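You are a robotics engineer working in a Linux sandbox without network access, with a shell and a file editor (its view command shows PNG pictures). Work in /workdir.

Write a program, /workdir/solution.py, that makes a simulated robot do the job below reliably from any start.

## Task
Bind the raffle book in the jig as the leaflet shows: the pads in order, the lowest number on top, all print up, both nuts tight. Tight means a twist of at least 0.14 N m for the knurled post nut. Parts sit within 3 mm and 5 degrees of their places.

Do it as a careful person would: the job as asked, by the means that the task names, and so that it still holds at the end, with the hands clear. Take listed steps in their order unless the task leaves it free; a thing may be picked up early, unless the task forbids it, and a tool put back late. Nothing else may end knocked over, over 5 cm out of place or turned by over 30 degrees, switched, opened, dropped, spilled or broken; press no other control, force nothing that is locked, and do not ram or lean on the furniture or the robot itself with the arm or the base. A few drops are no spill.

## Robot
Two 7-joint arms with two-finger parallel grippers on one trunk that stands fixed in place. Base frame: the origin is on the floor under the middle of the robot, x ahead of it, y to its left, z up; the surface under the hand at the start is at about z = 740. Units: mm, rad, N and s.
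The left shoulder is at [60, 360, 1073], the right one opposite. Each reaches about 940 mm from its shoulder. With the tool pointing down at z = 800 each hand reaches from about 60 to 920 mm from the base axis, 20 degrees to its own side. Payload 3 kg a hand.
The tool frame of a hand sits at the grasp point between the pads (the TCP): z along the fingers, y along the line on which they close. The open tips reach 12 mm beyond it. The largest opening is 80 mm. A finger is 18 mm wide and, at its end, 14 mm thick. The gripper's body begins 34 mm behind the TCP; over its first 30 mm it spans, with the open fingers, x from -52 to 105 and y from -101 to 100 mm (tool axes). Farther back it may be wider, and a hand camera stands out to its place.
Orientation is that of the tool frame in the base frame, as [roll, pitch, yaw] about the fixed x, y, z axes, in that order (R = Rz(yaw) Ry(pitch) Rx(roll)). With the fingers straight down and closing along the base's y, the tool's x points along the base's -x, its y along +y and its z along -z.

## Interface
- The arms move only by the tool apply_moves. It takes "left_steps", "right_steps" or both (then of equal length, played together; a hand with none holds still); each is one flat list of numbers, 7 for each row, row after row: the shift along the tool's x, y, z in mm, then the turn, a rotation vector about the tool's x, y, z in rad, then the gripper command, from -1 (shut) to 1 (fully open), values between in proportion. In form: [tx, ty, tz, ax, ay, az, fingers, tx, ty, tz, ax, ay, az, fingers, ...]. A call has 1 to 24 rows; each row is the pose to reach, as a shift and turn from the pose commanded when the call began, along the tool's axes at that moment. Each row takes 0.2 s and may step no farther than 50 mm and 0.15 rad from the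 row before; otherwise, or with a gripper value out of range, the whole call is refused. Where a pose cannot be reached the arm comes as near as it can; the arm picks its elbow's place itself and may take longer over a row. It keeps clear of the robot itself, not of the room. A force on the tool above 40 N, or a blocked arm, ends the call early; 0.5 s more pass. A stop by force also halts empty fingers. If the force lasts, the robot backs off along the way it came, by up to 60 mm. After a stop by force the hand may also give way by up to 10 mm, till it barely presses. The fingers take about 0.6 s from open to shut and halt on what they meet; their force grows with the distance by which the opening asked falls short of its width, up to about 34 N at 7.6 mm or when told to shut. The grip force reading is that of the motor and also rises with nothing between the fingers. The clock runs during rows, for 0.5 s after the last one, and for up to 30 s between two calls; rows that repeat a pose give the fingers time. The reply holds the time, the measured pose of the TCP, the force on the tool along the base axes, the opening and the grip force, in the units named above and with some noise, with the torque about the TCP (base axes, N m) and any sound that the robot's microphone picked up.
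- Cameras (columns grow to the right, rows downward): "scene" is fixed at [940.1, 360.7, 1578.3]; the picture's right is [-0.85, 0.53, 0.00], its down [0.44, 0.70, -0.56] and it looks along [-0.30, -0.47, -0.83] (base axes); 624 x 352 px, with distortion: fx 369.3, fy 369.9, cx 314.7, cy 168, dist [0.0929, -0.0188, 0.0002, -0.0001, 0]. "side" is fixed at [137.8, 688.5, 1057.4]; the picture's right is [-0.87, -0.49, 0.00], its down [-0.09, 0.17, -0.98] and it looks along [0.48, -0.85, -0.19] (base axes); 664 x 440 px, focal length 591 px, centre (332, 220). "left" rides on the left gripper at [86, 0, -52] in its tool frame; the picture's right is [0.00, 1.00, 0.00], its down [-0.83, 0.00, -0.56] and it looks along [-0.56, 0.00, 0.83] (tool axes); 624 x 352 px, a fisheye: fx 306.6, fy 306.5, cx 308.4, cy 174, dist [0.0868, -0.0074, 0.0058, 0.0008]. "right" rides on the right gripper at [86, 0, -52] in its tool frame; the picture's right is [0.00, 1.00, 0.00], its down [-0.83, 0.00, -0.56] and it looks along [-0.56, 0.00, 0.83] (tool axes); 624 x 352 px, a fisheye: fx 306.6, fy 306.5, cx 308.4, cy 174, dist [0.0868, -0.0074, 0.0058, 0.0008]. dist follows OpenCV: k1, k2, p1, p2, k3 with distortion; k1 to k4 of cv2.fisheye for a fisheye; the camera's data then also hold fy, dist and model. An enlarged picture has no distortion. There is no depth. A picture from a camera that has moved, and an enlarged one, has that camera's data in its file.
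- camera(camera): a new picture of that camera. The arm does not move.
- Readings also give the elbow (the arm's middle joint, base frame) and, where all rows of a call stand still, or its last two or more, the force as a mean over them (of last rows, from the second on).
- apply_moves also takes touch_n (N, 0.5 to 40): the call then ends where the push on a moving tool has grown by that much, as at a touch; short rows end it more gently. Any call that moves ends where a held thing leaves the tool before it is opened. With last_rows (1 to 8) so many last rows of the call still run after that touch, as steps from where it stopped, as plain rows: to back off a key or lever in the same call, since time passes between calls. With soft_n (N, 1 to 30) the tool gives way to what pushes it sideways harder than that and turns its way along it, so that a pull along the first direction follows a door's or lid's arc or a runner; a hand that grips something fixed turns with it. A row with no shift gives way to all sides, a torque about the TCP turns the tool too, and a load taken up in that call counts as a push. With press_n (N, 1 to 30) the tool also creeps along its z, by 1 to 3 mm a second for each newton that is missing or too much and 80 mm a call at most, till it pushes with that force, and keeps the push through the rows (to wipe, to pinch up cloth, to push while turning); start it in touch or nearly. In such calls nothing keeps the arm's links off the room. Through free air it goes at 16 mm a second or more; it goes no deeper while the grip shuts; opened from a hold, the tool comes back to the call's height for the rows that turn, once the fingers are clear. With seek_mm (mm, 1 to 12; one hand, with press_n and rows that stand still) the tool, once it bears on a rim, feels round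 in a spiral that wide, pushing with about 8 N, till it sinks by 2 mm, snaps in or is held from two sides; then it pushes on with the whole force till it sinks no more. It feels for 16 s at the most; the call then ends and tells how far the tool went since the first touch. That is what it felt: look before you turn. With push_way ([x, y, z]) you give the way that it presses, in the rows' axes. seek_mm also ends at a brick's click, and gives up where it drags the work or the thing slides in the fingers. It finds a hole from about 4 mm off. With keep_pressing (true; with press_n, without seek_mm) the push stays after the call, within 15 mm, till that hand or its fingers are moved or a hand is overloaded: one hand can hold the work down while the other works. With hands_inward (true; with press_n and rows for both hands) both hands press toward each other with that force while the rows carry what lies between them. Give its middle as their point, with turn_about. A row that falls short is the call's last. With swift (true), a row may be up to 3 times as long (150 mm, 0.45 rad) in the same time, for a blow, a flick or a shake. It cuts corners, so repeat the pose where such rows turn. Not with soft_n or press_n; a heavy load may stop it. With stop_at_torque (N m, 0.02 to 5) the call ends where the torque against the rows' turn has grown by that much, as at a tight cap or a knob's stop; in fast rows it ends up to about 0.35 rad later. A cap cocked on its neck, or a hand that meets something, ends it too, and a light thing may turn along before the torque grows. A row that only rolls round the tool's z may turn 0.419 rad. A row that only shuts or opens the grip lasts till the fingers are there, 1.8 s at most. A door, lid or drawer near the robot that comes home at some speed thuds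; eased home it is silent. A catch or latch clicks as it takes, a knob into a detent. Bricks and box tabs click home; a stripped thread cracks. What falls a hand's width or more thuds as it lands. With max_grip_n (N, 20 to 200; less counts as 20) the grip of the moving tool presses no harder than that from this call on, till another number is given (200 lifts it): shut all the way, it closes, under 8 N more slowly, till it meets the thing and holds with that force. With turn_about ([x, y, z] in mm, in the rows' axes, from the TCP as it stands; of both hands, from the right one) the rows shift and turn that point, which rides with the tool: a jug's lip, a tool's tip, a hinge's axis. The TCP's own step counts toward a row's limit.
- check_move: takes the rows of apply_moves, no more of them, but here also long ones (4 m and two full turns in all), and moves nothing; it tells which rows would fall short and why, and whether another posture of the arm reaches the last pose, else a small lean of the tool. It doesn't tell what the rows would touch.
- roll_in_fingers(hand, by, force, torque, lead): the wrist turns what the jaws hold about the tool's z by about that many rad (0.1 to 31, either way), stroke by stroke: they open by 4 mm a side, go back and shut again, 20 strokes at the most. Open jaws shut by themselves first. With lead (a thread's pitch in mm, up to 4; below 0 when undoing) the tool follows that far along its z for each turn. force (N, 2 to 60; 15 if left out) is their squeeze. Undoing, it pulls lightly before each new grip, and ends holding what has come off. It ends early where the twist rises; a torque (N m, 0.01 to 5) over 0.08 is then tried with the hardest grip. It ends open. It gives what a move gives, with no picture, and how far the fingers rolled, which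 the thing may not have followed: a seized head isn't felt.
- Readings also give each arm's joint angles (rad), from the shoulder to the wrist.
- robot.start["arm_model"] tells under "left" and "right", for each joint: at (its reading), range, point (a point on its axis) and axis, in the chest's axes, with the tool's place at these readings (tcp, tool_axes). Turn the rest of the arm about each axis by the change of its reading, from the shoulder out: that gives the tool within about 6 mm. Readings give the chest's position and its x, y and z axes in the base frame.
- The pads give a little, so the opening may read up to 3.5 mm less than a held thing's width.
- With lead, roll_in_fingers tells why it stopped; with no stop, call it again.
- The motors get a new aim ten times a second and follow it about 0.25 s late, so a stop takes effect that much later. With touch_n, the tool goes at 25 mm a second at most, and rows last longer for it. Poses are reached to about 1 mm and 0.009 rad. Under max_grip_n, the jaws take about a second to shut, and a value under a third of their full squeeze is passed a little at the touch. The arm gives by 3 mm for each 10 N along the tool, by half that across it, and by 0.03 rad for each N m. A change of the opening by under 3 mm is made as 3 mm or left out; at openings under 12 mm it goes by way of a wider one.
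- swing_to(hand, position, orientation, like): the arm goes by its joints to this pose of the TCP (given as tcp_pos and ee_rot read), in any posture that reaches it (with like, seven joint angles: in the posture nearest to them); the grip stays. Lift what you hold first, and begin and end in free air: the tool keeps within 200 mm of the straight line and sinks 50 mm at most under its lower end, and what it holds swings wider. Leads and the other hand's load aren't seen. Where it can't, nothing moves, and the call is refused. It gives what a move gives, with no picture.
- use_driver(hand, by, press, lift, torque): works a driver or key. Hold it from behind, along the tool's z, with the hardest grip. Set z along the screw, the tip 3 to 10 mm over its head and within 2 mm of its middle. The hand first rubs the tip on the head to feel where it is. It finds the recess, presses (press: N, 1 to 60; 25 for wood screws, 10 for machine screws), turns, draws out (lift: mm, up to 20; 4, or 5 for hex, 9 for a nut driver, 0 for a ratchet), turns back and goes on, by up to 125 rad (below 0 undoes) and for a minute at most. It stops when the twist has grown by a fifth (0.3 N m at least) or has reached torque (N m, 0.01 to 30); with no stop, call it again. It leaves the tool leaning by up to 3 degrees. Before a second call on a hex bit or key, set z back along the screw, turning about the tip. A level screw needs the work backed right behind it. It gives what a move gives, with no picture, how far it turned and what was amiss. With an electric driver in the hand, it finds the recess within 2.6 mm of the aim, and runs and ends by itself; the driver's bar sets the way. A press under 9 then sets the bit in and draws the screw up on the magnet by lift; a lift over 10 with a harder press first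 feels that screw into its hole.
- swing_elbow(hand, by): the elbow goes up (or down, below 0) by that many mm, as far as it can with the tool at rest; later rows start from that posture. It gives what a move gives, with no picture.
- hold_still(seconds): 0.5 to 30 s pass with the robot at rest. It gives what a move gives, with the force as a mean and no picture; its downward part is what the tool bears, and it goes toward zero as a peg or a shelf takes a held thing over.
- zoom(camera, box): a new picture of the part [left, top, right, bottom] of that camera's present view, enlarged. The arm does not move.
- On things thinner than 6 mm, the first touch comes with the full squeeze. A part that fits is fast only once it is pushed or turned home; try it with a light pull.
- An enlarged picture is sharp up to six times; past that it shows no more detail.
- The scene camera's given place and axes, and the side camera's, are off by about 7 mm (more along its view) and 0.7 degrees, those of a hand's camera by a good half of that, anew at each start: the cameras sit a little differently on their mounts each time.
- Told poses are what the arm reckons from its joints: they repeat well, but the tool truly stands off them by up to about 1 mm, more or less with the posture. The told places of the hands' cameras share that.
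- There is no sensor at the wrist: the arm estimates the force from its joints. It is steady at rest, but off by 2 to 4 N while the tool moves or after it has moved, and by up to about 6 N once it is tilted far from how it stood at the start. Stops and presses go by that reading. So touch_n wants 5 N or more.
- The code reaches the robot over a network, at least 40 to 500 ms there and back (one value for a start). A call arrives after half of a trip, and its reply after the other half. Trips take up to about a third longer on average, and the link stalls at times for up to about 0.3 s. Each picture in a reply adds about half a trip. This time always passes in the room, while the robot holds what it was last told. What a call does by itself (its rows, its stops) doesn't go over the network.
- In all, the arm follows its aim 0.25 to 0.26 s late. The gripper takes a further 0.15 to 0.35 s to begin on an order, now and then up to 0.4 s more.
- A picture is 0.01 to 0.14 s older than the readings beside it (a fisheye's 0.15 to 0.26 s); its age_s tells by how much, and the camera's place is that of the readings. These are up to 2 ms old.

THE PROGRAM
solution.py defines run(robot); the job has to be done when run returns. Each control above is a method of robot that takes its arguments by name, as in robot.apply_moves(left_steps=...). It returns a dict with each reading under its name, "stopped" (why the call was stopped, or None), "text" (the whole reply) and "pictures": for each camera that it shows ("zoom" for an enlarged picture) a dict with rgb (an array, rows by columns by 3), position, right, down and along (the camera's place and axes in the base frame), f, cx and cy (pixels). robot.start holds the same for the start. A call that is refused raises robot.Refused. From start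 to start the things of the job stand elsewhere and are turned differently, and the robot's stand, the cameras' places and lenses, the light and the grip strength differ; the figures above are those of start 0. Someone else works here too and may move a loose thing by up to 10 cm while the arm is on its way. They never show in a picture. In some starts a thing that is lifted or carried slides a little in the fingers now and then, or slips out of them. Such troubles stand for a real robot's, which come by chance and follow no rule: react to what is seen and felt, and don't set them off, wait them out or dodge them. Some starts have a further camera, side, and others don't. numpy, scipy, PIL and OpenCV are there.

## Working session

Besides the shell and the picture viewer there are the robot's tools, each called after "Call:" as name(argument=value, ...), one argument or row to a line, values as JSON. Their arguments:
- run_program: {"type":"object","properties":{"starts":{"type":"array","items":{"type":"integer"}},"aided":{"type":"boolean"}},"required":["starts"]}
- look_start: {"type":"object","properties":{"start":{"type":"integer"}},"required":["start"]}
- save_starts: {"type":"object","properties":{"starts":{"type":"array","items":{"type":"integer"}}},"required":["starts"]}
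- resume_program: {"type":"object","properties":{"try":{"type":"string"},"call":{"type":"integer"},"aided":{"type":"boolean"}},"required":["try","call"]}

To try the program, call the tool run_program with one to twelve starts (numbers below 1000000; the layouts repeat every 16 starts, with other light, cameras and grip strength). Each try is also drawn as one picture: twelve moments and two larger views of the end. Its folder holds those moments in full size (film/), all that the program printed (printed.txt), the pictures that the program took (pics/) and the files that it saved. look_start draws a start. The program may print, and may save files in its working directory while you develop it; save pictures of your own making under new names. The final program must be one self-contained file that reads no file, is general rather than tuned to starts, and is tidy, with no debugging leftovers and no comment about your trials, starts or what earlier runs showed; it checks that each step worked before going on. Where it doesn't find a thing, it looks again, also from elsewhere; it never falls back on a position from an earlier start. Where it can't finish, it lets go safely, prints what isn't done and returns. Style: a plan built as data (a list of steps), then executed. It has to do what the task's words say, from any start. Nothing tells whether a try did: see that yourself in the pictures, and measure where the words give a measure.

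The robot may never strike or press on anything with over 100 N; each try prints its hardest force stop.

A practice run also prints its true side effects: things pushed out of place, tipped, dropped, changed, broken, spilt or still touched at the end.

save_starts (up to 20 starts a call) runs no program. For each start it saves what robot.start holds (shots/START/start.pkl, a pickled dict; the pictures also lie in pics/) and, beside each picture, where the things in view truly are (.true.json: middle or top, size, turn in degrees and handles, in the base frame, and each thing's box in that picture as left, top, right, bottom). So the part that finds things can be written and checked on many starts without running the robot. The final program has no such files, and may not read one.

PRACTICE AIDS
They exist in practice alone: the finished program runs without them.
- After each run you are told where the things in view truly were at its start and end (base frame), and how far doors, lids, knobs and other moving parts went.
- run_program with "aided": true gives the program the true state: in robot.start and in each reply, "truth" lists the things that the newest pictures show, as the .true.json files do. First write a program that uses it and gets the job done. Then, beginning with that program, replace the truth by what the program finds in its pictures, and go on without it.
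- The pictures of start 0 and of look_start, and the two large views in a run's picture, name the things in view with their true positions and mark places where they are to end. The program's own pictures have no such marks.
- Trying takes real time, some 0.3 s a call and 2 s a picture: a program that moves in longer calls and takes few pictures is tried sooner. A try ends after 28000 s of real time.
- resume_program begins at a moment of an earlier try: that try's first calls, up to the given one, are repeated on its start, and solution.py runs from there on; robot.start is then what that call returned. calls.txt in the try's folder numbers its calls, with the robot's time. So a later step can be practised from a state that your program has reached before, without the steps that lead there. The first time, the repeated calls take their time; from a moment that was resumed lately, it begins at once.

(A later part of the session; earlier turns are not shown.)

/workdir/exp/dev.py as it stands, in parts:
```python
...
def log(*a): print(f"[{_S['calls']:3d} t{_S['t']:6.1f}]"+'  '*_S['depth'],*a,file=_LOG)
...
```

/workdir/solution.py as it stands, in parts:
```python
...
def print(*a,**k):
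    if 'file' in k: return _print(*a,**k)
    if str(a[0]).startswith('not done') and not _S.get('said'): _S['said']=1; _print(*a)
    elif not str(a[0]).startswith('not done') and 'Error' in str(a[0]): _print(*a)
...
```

Call:
run_program(
  starts=[7,9,12,14,15,16,21,22,26,27],
  aided=true,
)

```text
start 7: the program ran to its end; ended at 795 s after 408 calls; force stops 0; side effects: none; picture: runs/020_start7/film.png
truly, at the start (base frame, mm): back board with posts middle [472.0, -93.0, 777.0], turned -94.0 degrees; orange ticket pad middle [547.0, -331.0, 756.0], turned -89.0 degrees; blue ticket pad middle [693.0, 140.0, 756.0], turned -84.0 degrees; green ticket pad middle [460.0, -330.0, 756.0], turned -90.0 degrees; pink ticket pad middle [607.0, 128.0, 756.0], turned -80.0 degrees; yellow ticket pad middle [634.0, -333.0, 756.0], turned -93.0 degrees; white ticket pad middle [779.0, 152.0, 756.0], turned -81.0 degrees; lettered cover board middle [721.0, -334.0, 754.0], turned -91.0 degrees; clamp strip middle [763.0, -129.0, 754.0], turned -80.0 degrees; knurled post nut middle [707.0, -207.0, 746.0], turned 25.0 degrees; knurled post nut middle [482.0, -211.0, 746.0], turned 176.0 degrees; pad rest middle [590.0, -332.0, 746.0], turned -91.0 degrees; pad rest middle [649.0, 134.0, 746.0], turned -82.0 degrees; strip rest middle [763.0, -129.0, 746.0], turned -80.0 degrees
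truly, at the end (base frame, mm): back board with posts middle [606.0, -120.0, 789.0], turned -90.0 degrees; orange ticket pad middle [606.0, -121.0, 760.0], turned -90.0 degrees; blue ticket pad middle [606.0, -121.0, 768.0], turned -90.0 degrees; green ticket pad middle [606.0, -121.0, 776.0], turned -90.0 degrees; pink ticket pad middle [606.0, -120.0, 784.0], turned -90.0 degrees; yellow ticket pad middle [602.0, -167.0, 811.0], turned -85.0 degrees; white ticket pad middle [779.0, 152.0, 756.0], turned -81.0 degrees; lettered cover board middle [721.0, -334.0, 754.0], turned -91.0 degrees; clamp strip middle [763.0, -129.0, 754.0], turned -80.0 degrees; knurled post nut middle [707.0, -207.0, 746.0], turned 25.0 degrees; knurled post nut middle [482.0, -211.0, 746.0], turned 176.0 degrees; pad rest middle [590.0, -332.0, 746.0], turned -91.0 degrees
not done: thread the yellow pad on the posts

start 9: the program ran to its end; ended at 561 s after 290 calls; force stops 0; side effects: none; picture: runs/020_start9/film.png
truly, at the start (base frame, mm): back board with posts middle [518.0, 124.0, 789.0], turned 45.0 degrees; orange ticket pad middle [534.0, -350.0, 756.0], turned -77.0 degrees; blue ticket pad middle [717.0, 121.0, 756.0], turned -104.0 degrees; green ticket pad middle [449.0, -367.0, 756.0], turned -78.0 degrees; pink ticket pad middle [632.0, 139.0, 756.0], turned -101.0 degrees; yellow ticket pad middle [620.0, -333.0, 756.0], turned -81.0 degrees; white ticket pad middle [802.0, 103.0, 756.0], turned -101.0 degrees; lettered cover board middle [705.0, -316.0, 754.0], turned -79.0 degrees; clamp strip middle [766.0, -62.0, 754.0], turned -73.0 degrees; knurled post nut middle [484.0, -152.0, 746.0], turned -130.0 degrees; knurled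 post nut middle [688.0, -14.0, 746.0], turned 124.0 degrees; pad rest middle [577.0, -342.0, 746.0], turned -79.0 degrees; pad rest middle [674.0, 130.0, 746.0], turned -102.0 degrees; strip rest middle [766.0, -62.0, 746.0], turned -73.0 degrees; leaflet middle [974.0, -120.0, 873.0], turned -90.0 degrees
truly, at the end (base frame, mm): back board with posts middle [605.0, -120.0, 789.0], turned -90.0 degrees; orange ticket pad middle [605.0, -120.0, 760.0], turned -90.0 degrees; blue ticket pad middle [536.0, -111.0, 751.0], turned -90.0 degrees; green ticket pad middle [449.0, -367.0, 756.0], turned -78.0 degrees; pink ticket pad middle [632.0, 139.0, 756.0], turned -101.0 degrees; yellow ticket pad middle [620.0, -333.0, 756.0], turned -81.0 degrees; white ticket pad middle [802.0, 103.0, 756.0], turned -101.0 degrees; lettered cover board middle [705.0, -316.0, 754.0], turned -79.0 degrees; clamp strip middle [766.0, -62.0, 754.0], turned -73.0 degrees; knurled post nut middle [484.0, -152.0, 746.0], turned -130.0 degrees; knurled post nut middle [688.0, -14.0, 746.0], turned 124.0 degrees; pad rest middle [577.0, -342.0, 746.0], turned -79.0 degrees
not done: thread the blue pad on the posts

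start 12: the program ran to its end; ended at 933 s after 495 calls; force stops 0; side effects: none; picture: runs/020_start12/film.png
truly, at the start (base frame, mm): back board with posts middle [676.0, 62.0, 785.0], turned -98.0 degrees; orange ticket pad middle [634.0, -243.0, 756.0], turned -83.0 degrees; blue ticket pad middle [599.0, 290.0, 756.0], turned -112.0 degrees; green ticket pad middle [548.0, -252.0, 756.0], turned -83.0 degrees; pink ticket pad middle [518.0, 320.0, 756.0], turned -109.0 degrees; yellow ticket pad middle [721.0, -234.0, 756.0], turned -86.0 degrees; white ticket pad middle [681.0, 259.0, 756.0], turned -109.0 degrees; lettered cover board middle [807.0, -225.0, 754.0], turned -84.0 degrees; clamp strip middle [741.0, 17.0, 754.0], turned -89.0 degrees; knurled post nut middle [789.0, -101.0, 746.0], turned -70.0 degrees; knurled post nut middle [499.0, 137.0, 746.0], turned -79.0 degrees; pad rest middle [677.0, -238.0, 746.0], turned -84.0 degrees; strip rest middle [741.0, 17.0, 746.0], turned -89.0 degrees; pad rest middle [558.0, 305.0, 746.0], turned -110.0 degrees; leaflet middle [974.0, 30.0, 873.0], turned -90.0 degrees
truly, at the end (base frame, mm): back board with posts middle [605.0, 30.0, 789.0], turned -90.0 degrees; orange ticket pad middle [605.0, 31.0, 760.0], turned 90.0 degrees; blue ticket pad middle [606.0, 30.0, 768.0], turned -90.0 degrees; green ticket pad middle [605.0, 31.0, 776.0], turned -90.0 degrees; pink ticket pad middle [606.0, 30.0, 784.0], turned -90.0 degrees; yellow ticket pad middle [605.0, 30.0, 792.0], turned -90.0 degrees; white ticket pad middle [605.0, 30.0, 800.0], turned -90.0 degrees; lettered cover board middle [676.0, -14.0, 749.0], turned -87.0 degrees; clamp strip middle [741.0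, 17.0, 754.0], turned -89.0 degrees; knurled post nut middle [789.0, -101.0, 746.0], turned -70.0 degrees; knurled post nut middle [499.0, 137.0, 746.0], turned -79.0 degrees; pad rest middle [559.0, 309.0, 746.0], turned -109.0 degrees; pad rest middle [677.0, -238.0, 746.0], turned -84.0 degrees
not done: thread the cover on the posts

start 14: the program ran to its end; ended at 1111 s after 708 calls; force stops 0; side effects: none; picture: runs/020_start14/film.png
truly, at the start (base frame, mm): back board with posts middle [473.0, -144.0, 783.0], turned 155.0 degrees; orange ticket pad middle [576.0, -347.0, 756.0], turned -112.0 degrees; blue ticket pad middle [712.0, 161.0, 756.0], turned -101.0 degrees; green ticket pad middle [496.0, -312.0, 756.0], turned -112.0 degrees; pink ticket pad middle [626.0, 174.0, 756.0], turned -97.0 degrees; yellow ticket pad middle [656.0, -381.0, 756.0], turned -115.0 degrees; white ticket pad middle [798.0, 148.0, 756.0], turned -98.0 degrees; lettered cover board middle [735.0, -416.0, 754.0], turned -113.0 degrees; clamp strip middle [722.0, -35.0, 754.0], turned -106.0 degrees; knurled post nut middle [432.0, -35.0, 746.0], turned -76.0 degrees; knurled post nut middle [606.0, -196.0, 746.0], turned -121.0 degrees; pad rest middle [668.0, 167.0, 746.0], turned -99.0 degrees; pad rest middle [615.0, -364.0, 746.0], turned -113.0 degrees; strip rest middle [722.0, -35.0, 746.0], turned -106.0 degrees
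truly, at the end (base frame, mm): back board with posts middle [605.0, -70.0, 789.0], turned -90.0 degrees; orange ticket pad middle [605.0, -70.0, 760.0], turned -90.0 degrees; blue ticket pad middle [606.0, -70.0, 768.0], turned 90.0 degrees; green ticket pad middle [605.0, -70.0, 776.0], turned -90.0 degrees; pink ticket pad middle [605.0, -70.0, 784.0], turned -90.0 degrees; yellow ticket pad middle [606.0, -71.0, 792.0], turned -90.0 degrees; white ticket pad middle [605.0, -70.0, 800.0], turned -90.0 degrees; lettered cover board middle [605.0, -71.0, 806.0], turned 90.0 degrees; clamp strip middle [623.0, -71.0, 810.0], turned 90.0 degrees; knurled post nut middle [623.0, -20.0, 823.0], turned -73.0 degrees; knurled post nut middle [623.0, -120.0, 823.0], turned 41.0 degrees; pad rest middle [615.0, -364.0, 746.0], turned -113.0 degrees

start 15: the program ran to its end; ended at 980 s after 513 calls; force stops 0; side effects: none; picture: runs/020_start15/film.png
truly, at the start (base frame, mm): back board with posts middle [465.0, -98.0, 777.0], turned -4.0 degrees; orange ticket pad middle [623.0, -408.0, 756.0], turned -108.0 degrees; blue ticket pad middle [662.0, 132.0, 756.0], turned -77.0 degrees; green ticket pad middle [541.0, -379.0, 756.0], turned -109.0 degrees; pink ticket pad middle [578.0, 110.0, 756.0], turned -74.0 degrees; yellow ticket pad middle [705.0, -438.0, 756.0], turned -112.0 degrees; white ticket pad middle [746.0, 154.0, 756.0], turned -74.0 degrees; lettered cover board middle [786.0, -467.0, 754.0], turned -110.0 degrees; clamp strip middle [786.0, -173.0, 754.0], turned -108.0 degrees; knurled post nut middle [835.0, -272.0, 746.0], turned 105.0 degrees; knurled post nut middle [698.0, -149.0, 746.0], turned -73.0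 degrees; pad rest middle [619.0, 121.0, 746.0], turned -75.0 degrees; pad rest middle [663.0, -423.0, 746.0], turned -110.0 degrees; strip rest middle [786.0, -173.0, 746.0], turned -108.0 degrees
truly, at the end (base frame, mm): back board with posts middle [605.0, -170.0, 789.0], turned -90.0 degrees; orange ticket pad middle [606.0, -170.0, 760.0], turned -90.0 degrees; blue ticket pad middle [605.0, -170.0, 768.0], turned -90.0 degrees; green ticket pad middle [605.0, -170.0, 776.0], turned -89.0 degrees; pink ticket pad middle [605.0, -169.0, 784.0], turned -91.0 degrees; yellow ticket pad middle [605.0, -170.0, 792.0], turned -90.0 degrees; white ticket pad middle [606.0, -170.0, 800.0], turned -90.0 degrees; lettered cover board middle [605.0, -170.0, 806.0], turned -90.0 degrees; clamp strip middle [680.0, -171.0, 742.0], turned -89.0 degrees; knurled post nut middle [835.0, -272.0, 746.0], turned 105.0 degrees; knurled post nut middle [701.0, -150.0, 746.0], turned -72.0 degrees; pad rest middle [663.0, -423.0, 746.0], turned -110.0 degrees
not done: thread the clamp strip on the posts

start 16: the program ran to its end; ended at 702 s after 360 calls; force stops 0; side effects: none; picture: runs/020_start16/film.png
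truly, at the start (base frame, mm): back board with posts middle [462.0, -140.0, 777.0], turned 177.0 degrees; orange ticket pad middle [520.0, -386.0, 756.0], turned -78.0 degrees; blue ticket pad middle [719.0, 139.0, 756.0], turned -113.0 degrees; green ticket pad middle [434.0, -402.0, 756.0], turned -78.0 degrees; pink ticket pad middle [638.0, 170.0, 756.0], turned -109.0 degrees; yellow ticket pad middle [605.0, -370.0, 756.0], turned -81.0 degrees; white ticket pad middle [801.0, 108.0, 756.0], turned -110.0 degrees; lettered cover board middle [690.0, -353.0, 754.0], turned -79.0 degrees; clamp strip middle [786.0, -100.0, 754.0], turned -88.0 degrees; knurled post nut middle [692.0, -114.0, 746.0], turned 129.0 degrees; knurled post nut middle [717.0, -21.0, 746.0], turned 77.0 degrees; pad rest middle [678.0, 155.0, 746.0], turned -111.0 degrees; pad rest middle [562.0, -378.0, 746.0], turned -79.0 degrees; strip rest middle [786.0, -100.0, 746.0], turned -88.0 degrees
truly, at the end (base frame, mm): back board with posts middle [605.0, -120.0, 789.0], turned -90.0 degrees; orange ticket pad middle [606.0, -120.0, 760.0], turned -90.0 degrees; blue ticket pad middle [606.0, -120.0, 768.0], turned 90.0 degrees; green ticket pad middle [606.0, -120.0, 776.0], turned -90.0 degrees; pink ticket pad middle [606.0, -120.0, 784.0], turned -90.0 degrees; yellow ticket pad middle [606.0, -121.0, 792.0], turned -90.0 degrees; white ticket pad middle [685.0, -93.0, 756.0], turned -90.0 degrees; lettered cover board middle [690.0, -353.0, 754.0], turned -79.0 degrees; clamp strip middle [786.0, -100.0, 754.0], turned -88.0 degrees; knurled post nut middle [693.0, -114.0, 746.0], turned 129.0 degrees; knurled post nut middle [717.0, -21.0, 746.0], turned 77.0 degrees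; pad rest middle [562.0, -378.0, 746.0], turned -79.0 degrees
not done: thread the white pad on the posts

start 21: the program ran to its end; ended at 759 s after 345 calls; force stops 0; side effects: none; picture: runs/020_start21/film.png
truly, at the start (base frame, mm): back board with posts middle [537.0, 13.0, 789.0], turned 143.0 degrees; orange ticket pad middle [546.0, -288.0, 756.0], turned -85.0 degrees; blue ticket pad middle [655.0, 205.0, 756.0], turned -94.0 degrees; green ticket pad middle [459.0, -294.0, 756.0], turned -86.0 degrees; pink ticket pad middle [568.0, 208.0, 756.0], turned -90.0 degrees; yellow ticket pad middle [633.0, -283.0, 756.0], turned -89.0 degrees; white ticket pad middle [742.0, 203.0, 756.0], turned -91.0 degrees; lettered cover board middle [720.0, -278.0, 754.0], turned -87.0 degrees; clamp strip middle [755.0, -92.0, 754.0], turned -56.0 degrees; knurled post nut middle [657.0, 100.0, 746.0], turned 67.0 degrees; pad rest middle [589.0, -286.0, 746.0], turned -87.0 degrees; pad rest middle [611.0, 207.0, 746.0], turned -92.0 degrees; strip rest middle [755.0, -92.0, 746.0], turned -56.0 degrees
truly, at the end (base frame, mm): back board with posts middle [606.0, -20.0, 789.0], turned -90.0 degrees; orange ticket pad middle [606.0, -20.0, 760.0], turned -90.0 degrees; blue ticket pad middle [606.0, -20.0, 768.0], turned -90.0 degrees; green ticket pad middle [539.0, -25.0, 756.0], turned -94.0 degrees; pink ticket pad middle [568.0, 208.0, 756.0], turned -90.0 degrees; yellow ticket pad middle [633.0, -283.0, 756.0], turned -89.0 degrees; white ticket pad middle [742.0, 203.0, 756.0], turned -91.0 degrees; lettered cover board middle [720.0, -278.0, 754.0], turned -87.0 degrees; clamp strip middle [755.0, -92.0, 754.0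], turned -56.0 degrees; knurled post nut middle [657.0, 100.0, 746.0], turned 67.0 degrees; knurled post nut middle [541.0, 7.0, 746.0], turned -134.0 degrees; pad rest middle [589.0, -286.0, 746.0], turned -87.0 degrees; pad rest middle [611.0, 207.0, 746.0], turned -92.0 degrees
not done: thread the green pad on the posts

start 22: the program ran to its end; ended at 442 s after 231 calls; force stops 0; side effects: none; picture: runs/020_start22/film.png
truly, at the start (base frame, mm): back board with posts middle [545.0, -47.0, 784.0], turned -39.0 degrees; orange ticket pad middle [674.0, -405.0, 756.0], turned -73.0 degrees; blue ticket pad middle [773.0, 97.0, 756.0], turned -95.0 degrees; green ticket pad middle [590.0, -428.0, 756.0], turned -73.0 degrees; pink ticket pad middle [686.0, 101.0, 756.0], turned -91.0 degrees; yellow ticket pad middle [758.0, -382.0, 756.0], turned -76.0 degrees; white ticket pad middle [860.0, 93.0, 756.0], turned -92.0 degrees; lettered cover board middle [842.0, -359.0, 754.0], turned -74.0 degrees; clamp strip middle [834.0, -157.0, 754.0], turned -87.0 degrees; knurled post nut middle [572.0, -269.0, 746.0], turned -3.0 degrees; knurled post nut middle [688.0, -13.0, 746.0], turned -68.0 degrees; pad rest middle [729.0, 99.0, 746.0], turned -93.0 degrees
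truly, at the end (base frame, mm): back board with posts middle [655.0, -171.0, 789.0], turned -90.0 degrees; orange ticket pad middle [655.0, -171.0, 760.0], turned -90.0 degrees; blue ticket pad middle [581.0, -182.0, 751.0], turned -91.0 degrees; green ticket pad middle [590.0, -428.0, 756.0], turned -73.0 degrees; pink ticket pad middle [686.0, 101.0, 756.0], turned -91.0 degrees; yellow ticket pad middle [758.0, -382.0, 756.0], turned -76.0 degrees; white ticket pad middle [860.0, 93.0, 756.0], turned -92.0 degrees; lettered cover board middle [842.0, -359.0, 754.0], turned -74.0 degrees; clamp strip middle [834.0, -157.0, 754.0], turned -87.0 degrees; knurled post nut middle [572.0, -269.0, 746.0], turned -3.0 degrees; knurled post nut middle [688.0, -13.0, 746.0], turned -68.0 degrees; pad rest middle [715.0, -394.0, 746.0], turned -74.0 degrees
not done: thread the blue pad on the posts

start 26: the program ran to its end; ended at 500 s after 272 calls; force stops 0; side effects: none; picture: runs/020_start26/film.png
truly, at the start (base frame, mm): back board with posts middle [424.0, 307.0, 785.0], turned 174.0 degrees; orange ticket pad middle [523.0, -290.0, 756.0], turned -92.0 degrees; blue ticket pad middle [683.0, 238.0, 756.0], turned -100.0 degrees; green ticket pad middle [436.0, -284.0, 756.0], turned -93.0 degrees; pink ticket pad middle [597.0, 250.0, 756.0], turned -97.0 degrees; yellow ticket pad middle [610.0, -296.0, 756.0], turned -96.0 degrees; white ticket pad middle [769.0, 226.0, 756.0], turned -97.0 degrees; lettered cover board middle [696.0, -302.0, 754.0], turned -94.0 degrees; clamp strip middle [754.0, -88.0, 754.0], turned -63.0 degrees; knurled post nut middle [816.0, 27.0, 746.0], turned -50.0 degrees; knurled post nut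 middle [706.0, 44.0, 746.0], turned 87.0 degrees; strip rest middle [754.0, -88.0, 746.0], turned -63.0 degrees; pad rest middle [640.0, 244.0, 746.0], turned -98.0 degrees; pad rest middle [566.0, -293.0, 746.0], turned -94.0 degrees
truly, at the end (base frame, mm): back board with posts middle [605.0, -21.0, 789.0], turned -90.0 degrees; orange ticket pad middle [606.0, -21.0, 760.0], turned -90.0 degrees; blue ticket pad middle [538.0, -6.0, 751.0], turned -91.0 degrees; green ticket pad middle [436.0, -284.0, 756.0], turned -93.0 degrees; pink ticket pad middle [597.0, 250.0, 756.0], turned -97.0 degrees; yellow ticket pad middle [610.0, -296.0, 756.0], turned -96.0 degrees; white ticket pad middle [769.0, 226.0, 756.0], turned -97.0 degrees; lettered cover board middle [696.0, -302.0, 754.0], turned -94.0 degrees; clamp strip middle [754.0, -88.0, 754.0], turned -63.0 degrees; knurled post nut middle [816.0, 27.0, 746.0], turned -50.0 degrees; knurled post nut middle [706.0, 44.0, 746.0], turned 87.0 degrees; pad rest middle [566.0, -293.0, 746.0], turned -94.0 degrees; pad rest middle [640.0, 244.0, 746.0], turned -98.0 degrees
not done: thread the blue pad on the posts

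start 27: the program ran to its end; ended at 612 s after 272 calls; force stops 0; side effects: none; picture: runs/020_start27/film.png
truly, at the start (base frame, mm): back board with posts middle [493.0, 277.0, 787.0], turned -53.0 degrees; orange ticket pad middle [629.0, -252.0, 756.0], turned -93.0 degrees; blue ticket pad middle [724.0, 208.0, 756.0], turned -104.0 degrees; green ticket pad middle [542.0, -245.0, 756.0], turned -94.0 degrees; pink ticket pad middle [639.0, 227.0, 756.0], turned -101.0 degrees; yellow ticket pad middle [715.0, -259.0, 756.0], turned -97.0 degrees; white ticket pad middle [809.0, 189.0, 756.0], turned -101.0 degrees; lettered cover board middle [802.0, -267.0, 754.0], turned -95.0 degrees; clamp strip middle [756.0, -89.0, 754.0], turned -88.0 degrees; knurled post nut middle [782.0, 26.0, 746.0], turned -137.0 degrees; knurled post nut middle [564.0, -100.0, 746.0], turned 174.0 degrees; strip rest middle [756.0, -89.0, 746.0], turned -88.0 degrees; pad rest middle [671.0, -256.0, 746.0], turned -95.0 degrees; pad rest middle [681.0, 218.0, 746.0], turned -102.0 degrees; leaflet middle [1024.0, -20.0, 873.0], turned -90.0 degrees
truly, at the end (base frame, mm): back board with posts middle [655.0, -20.0, 789.0], turned -90.0 degrees; orange ticket pad middle [655.0, -21.0, 760.0], turned -90.0 degrees; blue ticket pad middle [656.0, 22.0, 791.0], turned -87.0 degrees; green ticket pad middle [542.0, -245.0, 756.0], turned -94.0 degrees; pink ticket pad middle [639.0, 227.0, 756.0], turned -101.0 degrees; yellow ticket pad middle [715.0, -259.0, 756.0], turned -97.0 degrees; white ticket pad middle [809.0, 189.0, 756.0], turned -101.0 degrees; lettered cover board middle [802.0, -267.0, 754.0], turned -95.0 degrees; clamp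 strip middle [756.0, -89.0, 754.0], turned -88.0 degrees; knurled post nut middle [782.0, 26.0, 746.0], turned -137.0 degrees; knurled post nut middle [564.0, -100.0, 746.0], turned 174.0 degrees; pad rest middle [671.0, -256.0, 746.0], turned -95.0 degrees; pad rest middle [681.0, 218.0, 746.0], turned -102.0 degrees
not done: thread the blue pad on the posts
```

```bash
cd /workdir && cat > drops.py <<'EOF'
import sys,re
for run in sys.argv[1:]:
    out=[]
    for l in open(f'/workdir/runs/{run}/log.txt'):
        if '] ' in l and ' DROP ' in l: out.append('\n  '+re.sub(r'[,\[\]()]','',l.split('DROP ')[1]).strip().replace(' pad','').replace('left ','d'))
        elif 'TROUBLE' in l:
            t=l.split('TROUBLE ')[1].strip()
            t=next((v for k,v in {'drop':'','nowhere':'NOTSEEN','no hand':'NOGRASP','met some':'MET','did not close':'NOCLOSE','slipped':'SLIP','no longer':'MOVED','posts are':'POSTS','not to be seen':'BOOK','does not sit':'INHAND','does not go':'NOGO'}.items() if k in t),t[:40])
            if t and (not out or out[-1]!=t): out.append(t)
        elif re.search(r'\] +press_home',l): out.append('press')
        elif re.search(r'\] +set_aside',l): out.append('aside')
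    print(run[4:],' '.join(out))
EOF
python drops.py 020_start{7,9,12,14,15,16,21,22,26,27} | cut -c1-150
```

```text
start7 
  back board d0 -1 4 44 9 
  orange d37 32 -14 10 2 aside 
  blue d235 -194 69 7 15 MET 
  green d0 1 1 65 11 press 
  pink d35 -28 -8 31 0 aside 
  yellow d36 47 -3 58 48 NOGRASP MOVED
start9 
  back board d187 -133 -83 33 9 
  orange d40 42 -11 12 3 aside 
  blue d0 -6 -69 0 165 MET
start12 
  back board d22 -12 23 44 0 
  orange d39 39 -62 1 159 aside 
  blue d111 -105 -5 14 2 
  green d36 27 -9 23 0 aside 
  pink d0 0 1 65 13 press 
  yellow d253 213 93 2 9 
  white d138 -120 35 24 27 
  cover d72 44 71 -4 167 MET
start14 
  back board d89 31 -87 31 6 
  orange d79 72 -8 10 0 aside 
  blue d73 -61 71 2 180 aside 
  green d0 4 -15 22 0 aside 
  pink d0 -1 0 30 0 press 
  yellow d274 252 37 2 9 
  cover d73 78 74 2 170 aside aside MET 
  clamp strip d15 -4 7 67 9 aside aside 
  nut d34 -39 -172 -8 0 -41 -6 60 0 aside 
  nut d85 -49 19 69 0 26 -67 -8 180 aside
start15 
  back board d0 -1 -2 41 3 press 
  blue d0 -1 -1 16 0 press 
  green d73 89 -22 18 21 aside 
  pink d70 -52 -14 32 0 aside 
  yellow d107 77 63 2 21 aside 
  white d0 -6 -17 48 0 aside 
  cover d308 280 171 2 0 
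  clamp strip d32 -1 74 -10 180 NOGRASP
start16 
  blue d0 7 -25 16 180 aside 
  pink d255 -237 25 4 9 
  yellow d107 111 2 36 35 aside 
  white d38 -28 81 4 165 NOGRASP
start21 
  back board d0 -2 4 45 9 
  orange d78 46 -12 12 3 aside 
  blue d0 -32 -12 16 0 aside 
  green d0 4 -66 4 169 MET
start22 
  back board d25 -9 -2 44 9 
  blue d0 12 -75 -2 167 MET
start26 
  back board d32 -25 -9 44 0 
  orange d71 48 -15 11 3 aside 
  blue d0 -14 -67 -2 164 MET
start27 
  back board d40 -36 -18 43 5 
  blue d40 -42 1 38 67 NOGRASP MOVED NOGRASP MOVED NOGRASP
```

```bash
cd /workdir && ls && wc -l src/*.py && cat build.py && cat src/a_geometry.py src/b_things.py
```

```text
ba.py
base.py
build.py
dev1.py
dev2.py
devlib.py
drops.py
exp
lg.py
m1.py
mont.py
pics
runs
shots
show.py
slips.py
solution.py
src
src_old1
start0
t1.py
t2.py
t3.py
t4.py
t5.py
t6.py
t7.py
t8.py
t9.py
touches.py
v
widths.py
   87 src/a_geometry.py
  167 src/b_things.py
  211 src/c_sight.py
  200 src/d_arms.py
  155 src/e_room.py
  582 src/f_work.py
 1402 total
import glob,sys
parts=sorted(glob.glob('/workdir/src/[a-y]_*.py'))+[a for a in sys.argv[1:] if '=' not in a]
text='\n'.join(open(f).read().rstrip('\n')+'\n' for f in parts)
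text+=''.join(a+'\n' for a in sys.argv[1:] if '=' in a)
open('/workdir/solution.py','w').write(text); compile(text,'solution.py','exec')
"""Bind the raffle book: back board, six pads, cover, clamp strip and two nuts.

Poses are 4 x 4 matrices in the base frame; lengths are in mm, angles in rad.
A part's frame lies under its middle: x along it, y toward its holes, z up.
"""
import functools
import itertools
import math
from dataclasses import dataclass

import cv2
import numpy as np
from scipy.spatial.transform import Rotation

# ------------------------------------------------------------------ geometry


def shift(x=0.0, y=0.0, z=0.0):
    pose = np.eye(4)
    pose[:3, 3] = x, y, z
    return pose


def turn(x=0.0, y=0.0, z=0.0):
    pose = np.eye(4)
    pose[:3, :3] = Rotation.from_rotvec([x, y, z]).as_matrix()
    return pose


def about(point, rotation):
    """The rotation, made about a point."""
    return shift(*point) @ rotation @ shift(*-np.asarray(point))


def inverse(pose):
    return np.linalg.inv(pose)


def carried(pose, points):
    return np.asarray(points, float) @ pose[:3, :3].T + pose[:3, 3]


def place(pose):
    return pose[:3, 3]


def rotvec(pose):
    return Rotation.from_matrix(pose[:3, :3]).as_rotvec()


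def length(vectors):
    return np.linalg.norm(vectors, axis=-1)


def unit(vectors):
    return vectors / (length(vectors)[..., None] + 1e-12)


def wrapped(angle):
    return (angle + math.pi) % math.tau - math.pi


def heading(pose):
    return math.atan2(pose[1, 0], pose[0, 0])


def slope(pose):
    """Angle between a part's z and the vertical."""
    return math.acos(np.clip(pose[2, 2], -1, 1))


def levelled(pose):
    """The pose, made level if it nearly is."""
    return shift(*place(pose)) @ turn(z=heading(pose)) if slope(pose) < 0.03 else pose


def lattice(*axes):
    return np.array(list(itertools.product(*axes)), float)


def span(low, high, step):
    return np.linspace(low, high, max(2, math.ceil((high - low) / step) + 1))


DOWN = turn(y=math.pi)
FLIP = turn(z=math.pi)

# -------------------------------------------------------------------- things

# Brightness, log(red / green) and log(blue / green), each less that of the table; then their spreads.
COLOURS = {
    "table": ((-0.10, 0.00, 0.00), (0.35, 0.07, 0.07)),
    "wood": ((0.22, 0.58, -0.22), (0.35, 0.10, 0.08)),
    "fence": ((-0.45, 0.85, 0.00), (0.35, 0.18, 0.15)),
    "red": ((-0.36, 1.20, 0.20), (0.35, 0.28, 0.10)),
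    "brass": ((0.45, 0.42, -0.52), (0.30, 0.09, 0.15)),
    "shaded brass": ((-0.20, 0.40, -0.38), (0.50, 0.08, 0.15)),
    "post": ((0.00, 0.45, -0.65), (0.50, 0.18, 0.28)),
    "steel": ((0.70, 0.23, 0.20), (0.45, 0.09, 0.09)),
    "orange": ((0.46, 0.60, -0.39), (0.25, 0.13, 0.07)),
    "blue": ((0.62, 0.02, 0.37), (0.30, 0.09, 0.09)),
    "green": ((0.55, -0.05, -0.07), (0.20, 0.07, 0.06)),
    "pink": ((0.65, 0.59, 0.33), (0.30, 0.13, 0.09)),
    "yellow": ((0.55, 0.32, -0.60), (0.30, 0.09, 0.12)),
    "white": ((0.80, 0.26, 0.15), (0.30, 0.08, 0.08)),
}

POSTS, HOLE_Y, HOLE_RADIUS = (-50.0, 50.0), 17.5, 3.2
POST_TOP, POST_RADIUS = 74.0, 2.5
JIG_HEIGHT, FENCE_HEIGHT = 12.0, 8.0
LEAFLET_RISE = 1.37
FINGERTIP = 12.0

# How far a fit may move a pose: mm along, and rad about, its own axes.
FREE = (30, 30, 30, 0.5, 0.5, 0.5)
LEVEL = (30, 30, 30, 2e-4, 2e-4, 0.5)
SLIDING = (30, 30, 0.01, 2e-4, 2e-4, 0.5)
UNTURNED = (30, 30, 30, 2e-4, 2e-4, 2e-4)
SHIFTING = (30, 30, 0.01, 2e-4, 2e-4, 2e-4)
BETWEEN_JAWS = (0.005, 30, 30, 2e-4, 2e-4, 2e-4)


@dataclass(frozen=True)
class Outline:
    """The edges of a level rectangle, the top of a slab of that depth."""
    name: str
    colour: str
    middle: tuple
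    half: tuple
    depth: float

    def trace(self, eye):
        rows = []
        for axis, sign in itertools.product((0, 1), (-1, 1)):
            out, along = np.eye(3)[axis] * sign, np.eye(3)[1 - axis]
            reach = self.half[1 - axis] - 2
            steps = span(-reach, reach, min(4.0, reach / 3))[:, None]
            rows += [(point, along, out) for point in self.middle + out * self.half[axis] + steps * along]
        return np.array(rows)


@dataclass(frozen=True)
class Ring:
    """The rim of a level disc (sign 1) or hole (sign -1)."""
    name: str
    colour: str
    middle: tuple
    radius: float
    sign: int = 1
    depth: float = 0.0

    def trace(self, eye):
        angle = np.linspace(0, math.tau, 16 if self.radius < 6 else 40, endpoint=False)
        out = np.c_[np.cos(angle), np.sin(angle), 0 * angle]
        return np.stack([self.middle + self.radius * out, np.cross([0, 0, 1], out), self.sign * out], 1)


@dataclass(frozen=True)
class Rod:
    """The two flanks of an upright cylinder, as seen from the eye."""
    name: str
    colour: str
    foot: tuple
    height: float
    radius: float
    depth: float = 0.0

    def trace(self, eye):
        toward = (eye - self.foot) * [1, 1, 0]
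        if length(toward) < 3 * self.radius:
            return np.zeros((0, 3, 3))
        bearing, aside = math.atan2(toward[1], toward[0]), math.acos(self.radius / length(toward))
        outs = [np.array([math.cos(a), math.sin(a), 0]) for a in (bearing - aside, bearing + aside)]
        return np.array([(self.foot + self.radius * out + [0, 0, z], (0, 0, 1), out)
                         for out in outs for z in span(0, self.height, min(3.0, self.height / 6))])


@dataclass(frozen=True)
class Dome:
    """The upper half of a ball's silhouette, as seen from the eye."""
    name: str
    colour: str
    middle: tuple
    radius: float
    depth: float = 0.0

    def trace(self, eye):
        sight = unit(self.middle - eye)
        side = unit(np.cross(sight, [0, 0, 1]))
        angle = np.linspace(-1.1, 1.1, 11)[:, None]
        out = np.cos(angle) * np.cross(side, sight) + np.sin(angle) * side
        return np.stack([self.middle + self.radius * out, np.cross(sight, out), out], 1)


@dataclass(frozen=True)
class Thing:
    name: str
    kind: str
    colour: str
    size: tuple
    edges: tuple
    hole_y: float = 0.0
    freedom: tuple = FREE

    def corners(self, pose, margin=0.0):
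        x, y = self.size[0] / 2 + margin, self.size[1] / 2 + margin
        return carried(pose, lattice((-x, x), (-y, y), (0, 40 if self.kind == "board" else self.size[2])))


def slab_edges(colour, size):
    return (Outline("outline", colour, (0, 0, size[2]), (size[0] / 2, size[1] / 2), size[2]),)


def post_flanks(low, posts=POSTS):
    """The posts' flanks from that height up."""
    return tuple(Rod("posts", "post", (x, HOLE_Y, low), POST_TOP - 3 - low, POST_RADIUS) for x in posts)


def post_tips(posts):
    return tuple(Dome("tips", "post", (x, HOLE_Y, POST_TOP - 2.45), POST_RADIUS) for x in posts)


def nut_face(colour):
    return Ring("outline", colour, (0, 0, 12), 10.3, depth=12), Ring("holes", colour, (0, 0, 12), 2.6, -1)


def leaf(name, kind, colour, size, hole_y=HOLE_Y):
    """A flat part that is threaded on the posts."""
    holes = tuple(Ring("holes", colour, (x, hole_y, size[2]), HOLE_RADIUS, -1) for x in POSTS)
    return Thing(name, kind, colour, size, slab_edges(colour, size) + holes, hole_y)


def pad(colour):
    return leaf(f"{colour} pad", "pad", colour, (150, 55, 8))


JIG = Thing("jig", "jig", "wood", (208, 99, 0), (
    Outline("outline", "wood", (0, 0, -1.55), (104.7, 49.65), JIG_HEIGHT),
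    *(Ring("screws", "steel", (x, y, 0.8), 3.9) for x in (-95, 95) for y in (-38, 38))), freedom=LEVEL)
BOARD = Thing("back board", "board", "red", (152, 56, 4), slab_edges("red", (152, 56, 4)) + post_flanks(10))
COVER = leaf("cover", "cover", "red", (152, 56, 4))
STRIP = leaf("clamp strip", "strip", "steel", (140, 18, 5), hole_y=0.0)
NUT = Thing("nut", "nut", "brass", (20.6, 20.6, 12),
            nut_face("brass") + (Rod("flanks", "post", (0, 0, 1), 10, 10.4),), freedom=UNTURNED)


def hand_boxes(opening):
    """The hand as boxes in the tool frame, each as (low corner, high corner); the fingertips come first."""
    half = opening / 2
    return np.array([
        ((-9, half, -8), (9, half + 14, FINGERTIP)), ((-9, -half - 14, -8), (9, -half, FINGERTIP)),
        ((-10, half, -34), (10, half + 26, -8)), ((-10, -half - 26, -34), (10, -half, -8)),
        ((-26, -102, -44), (26, 102, -34)), ((-32, -102, -105), (32, 102, -44)),
        ((-52, -17, -80), (-28, 17, -38)), ((70, -15, -70), (105, 15, -33)), ((25, -6, -90), (80, 6, -50))], float)
```

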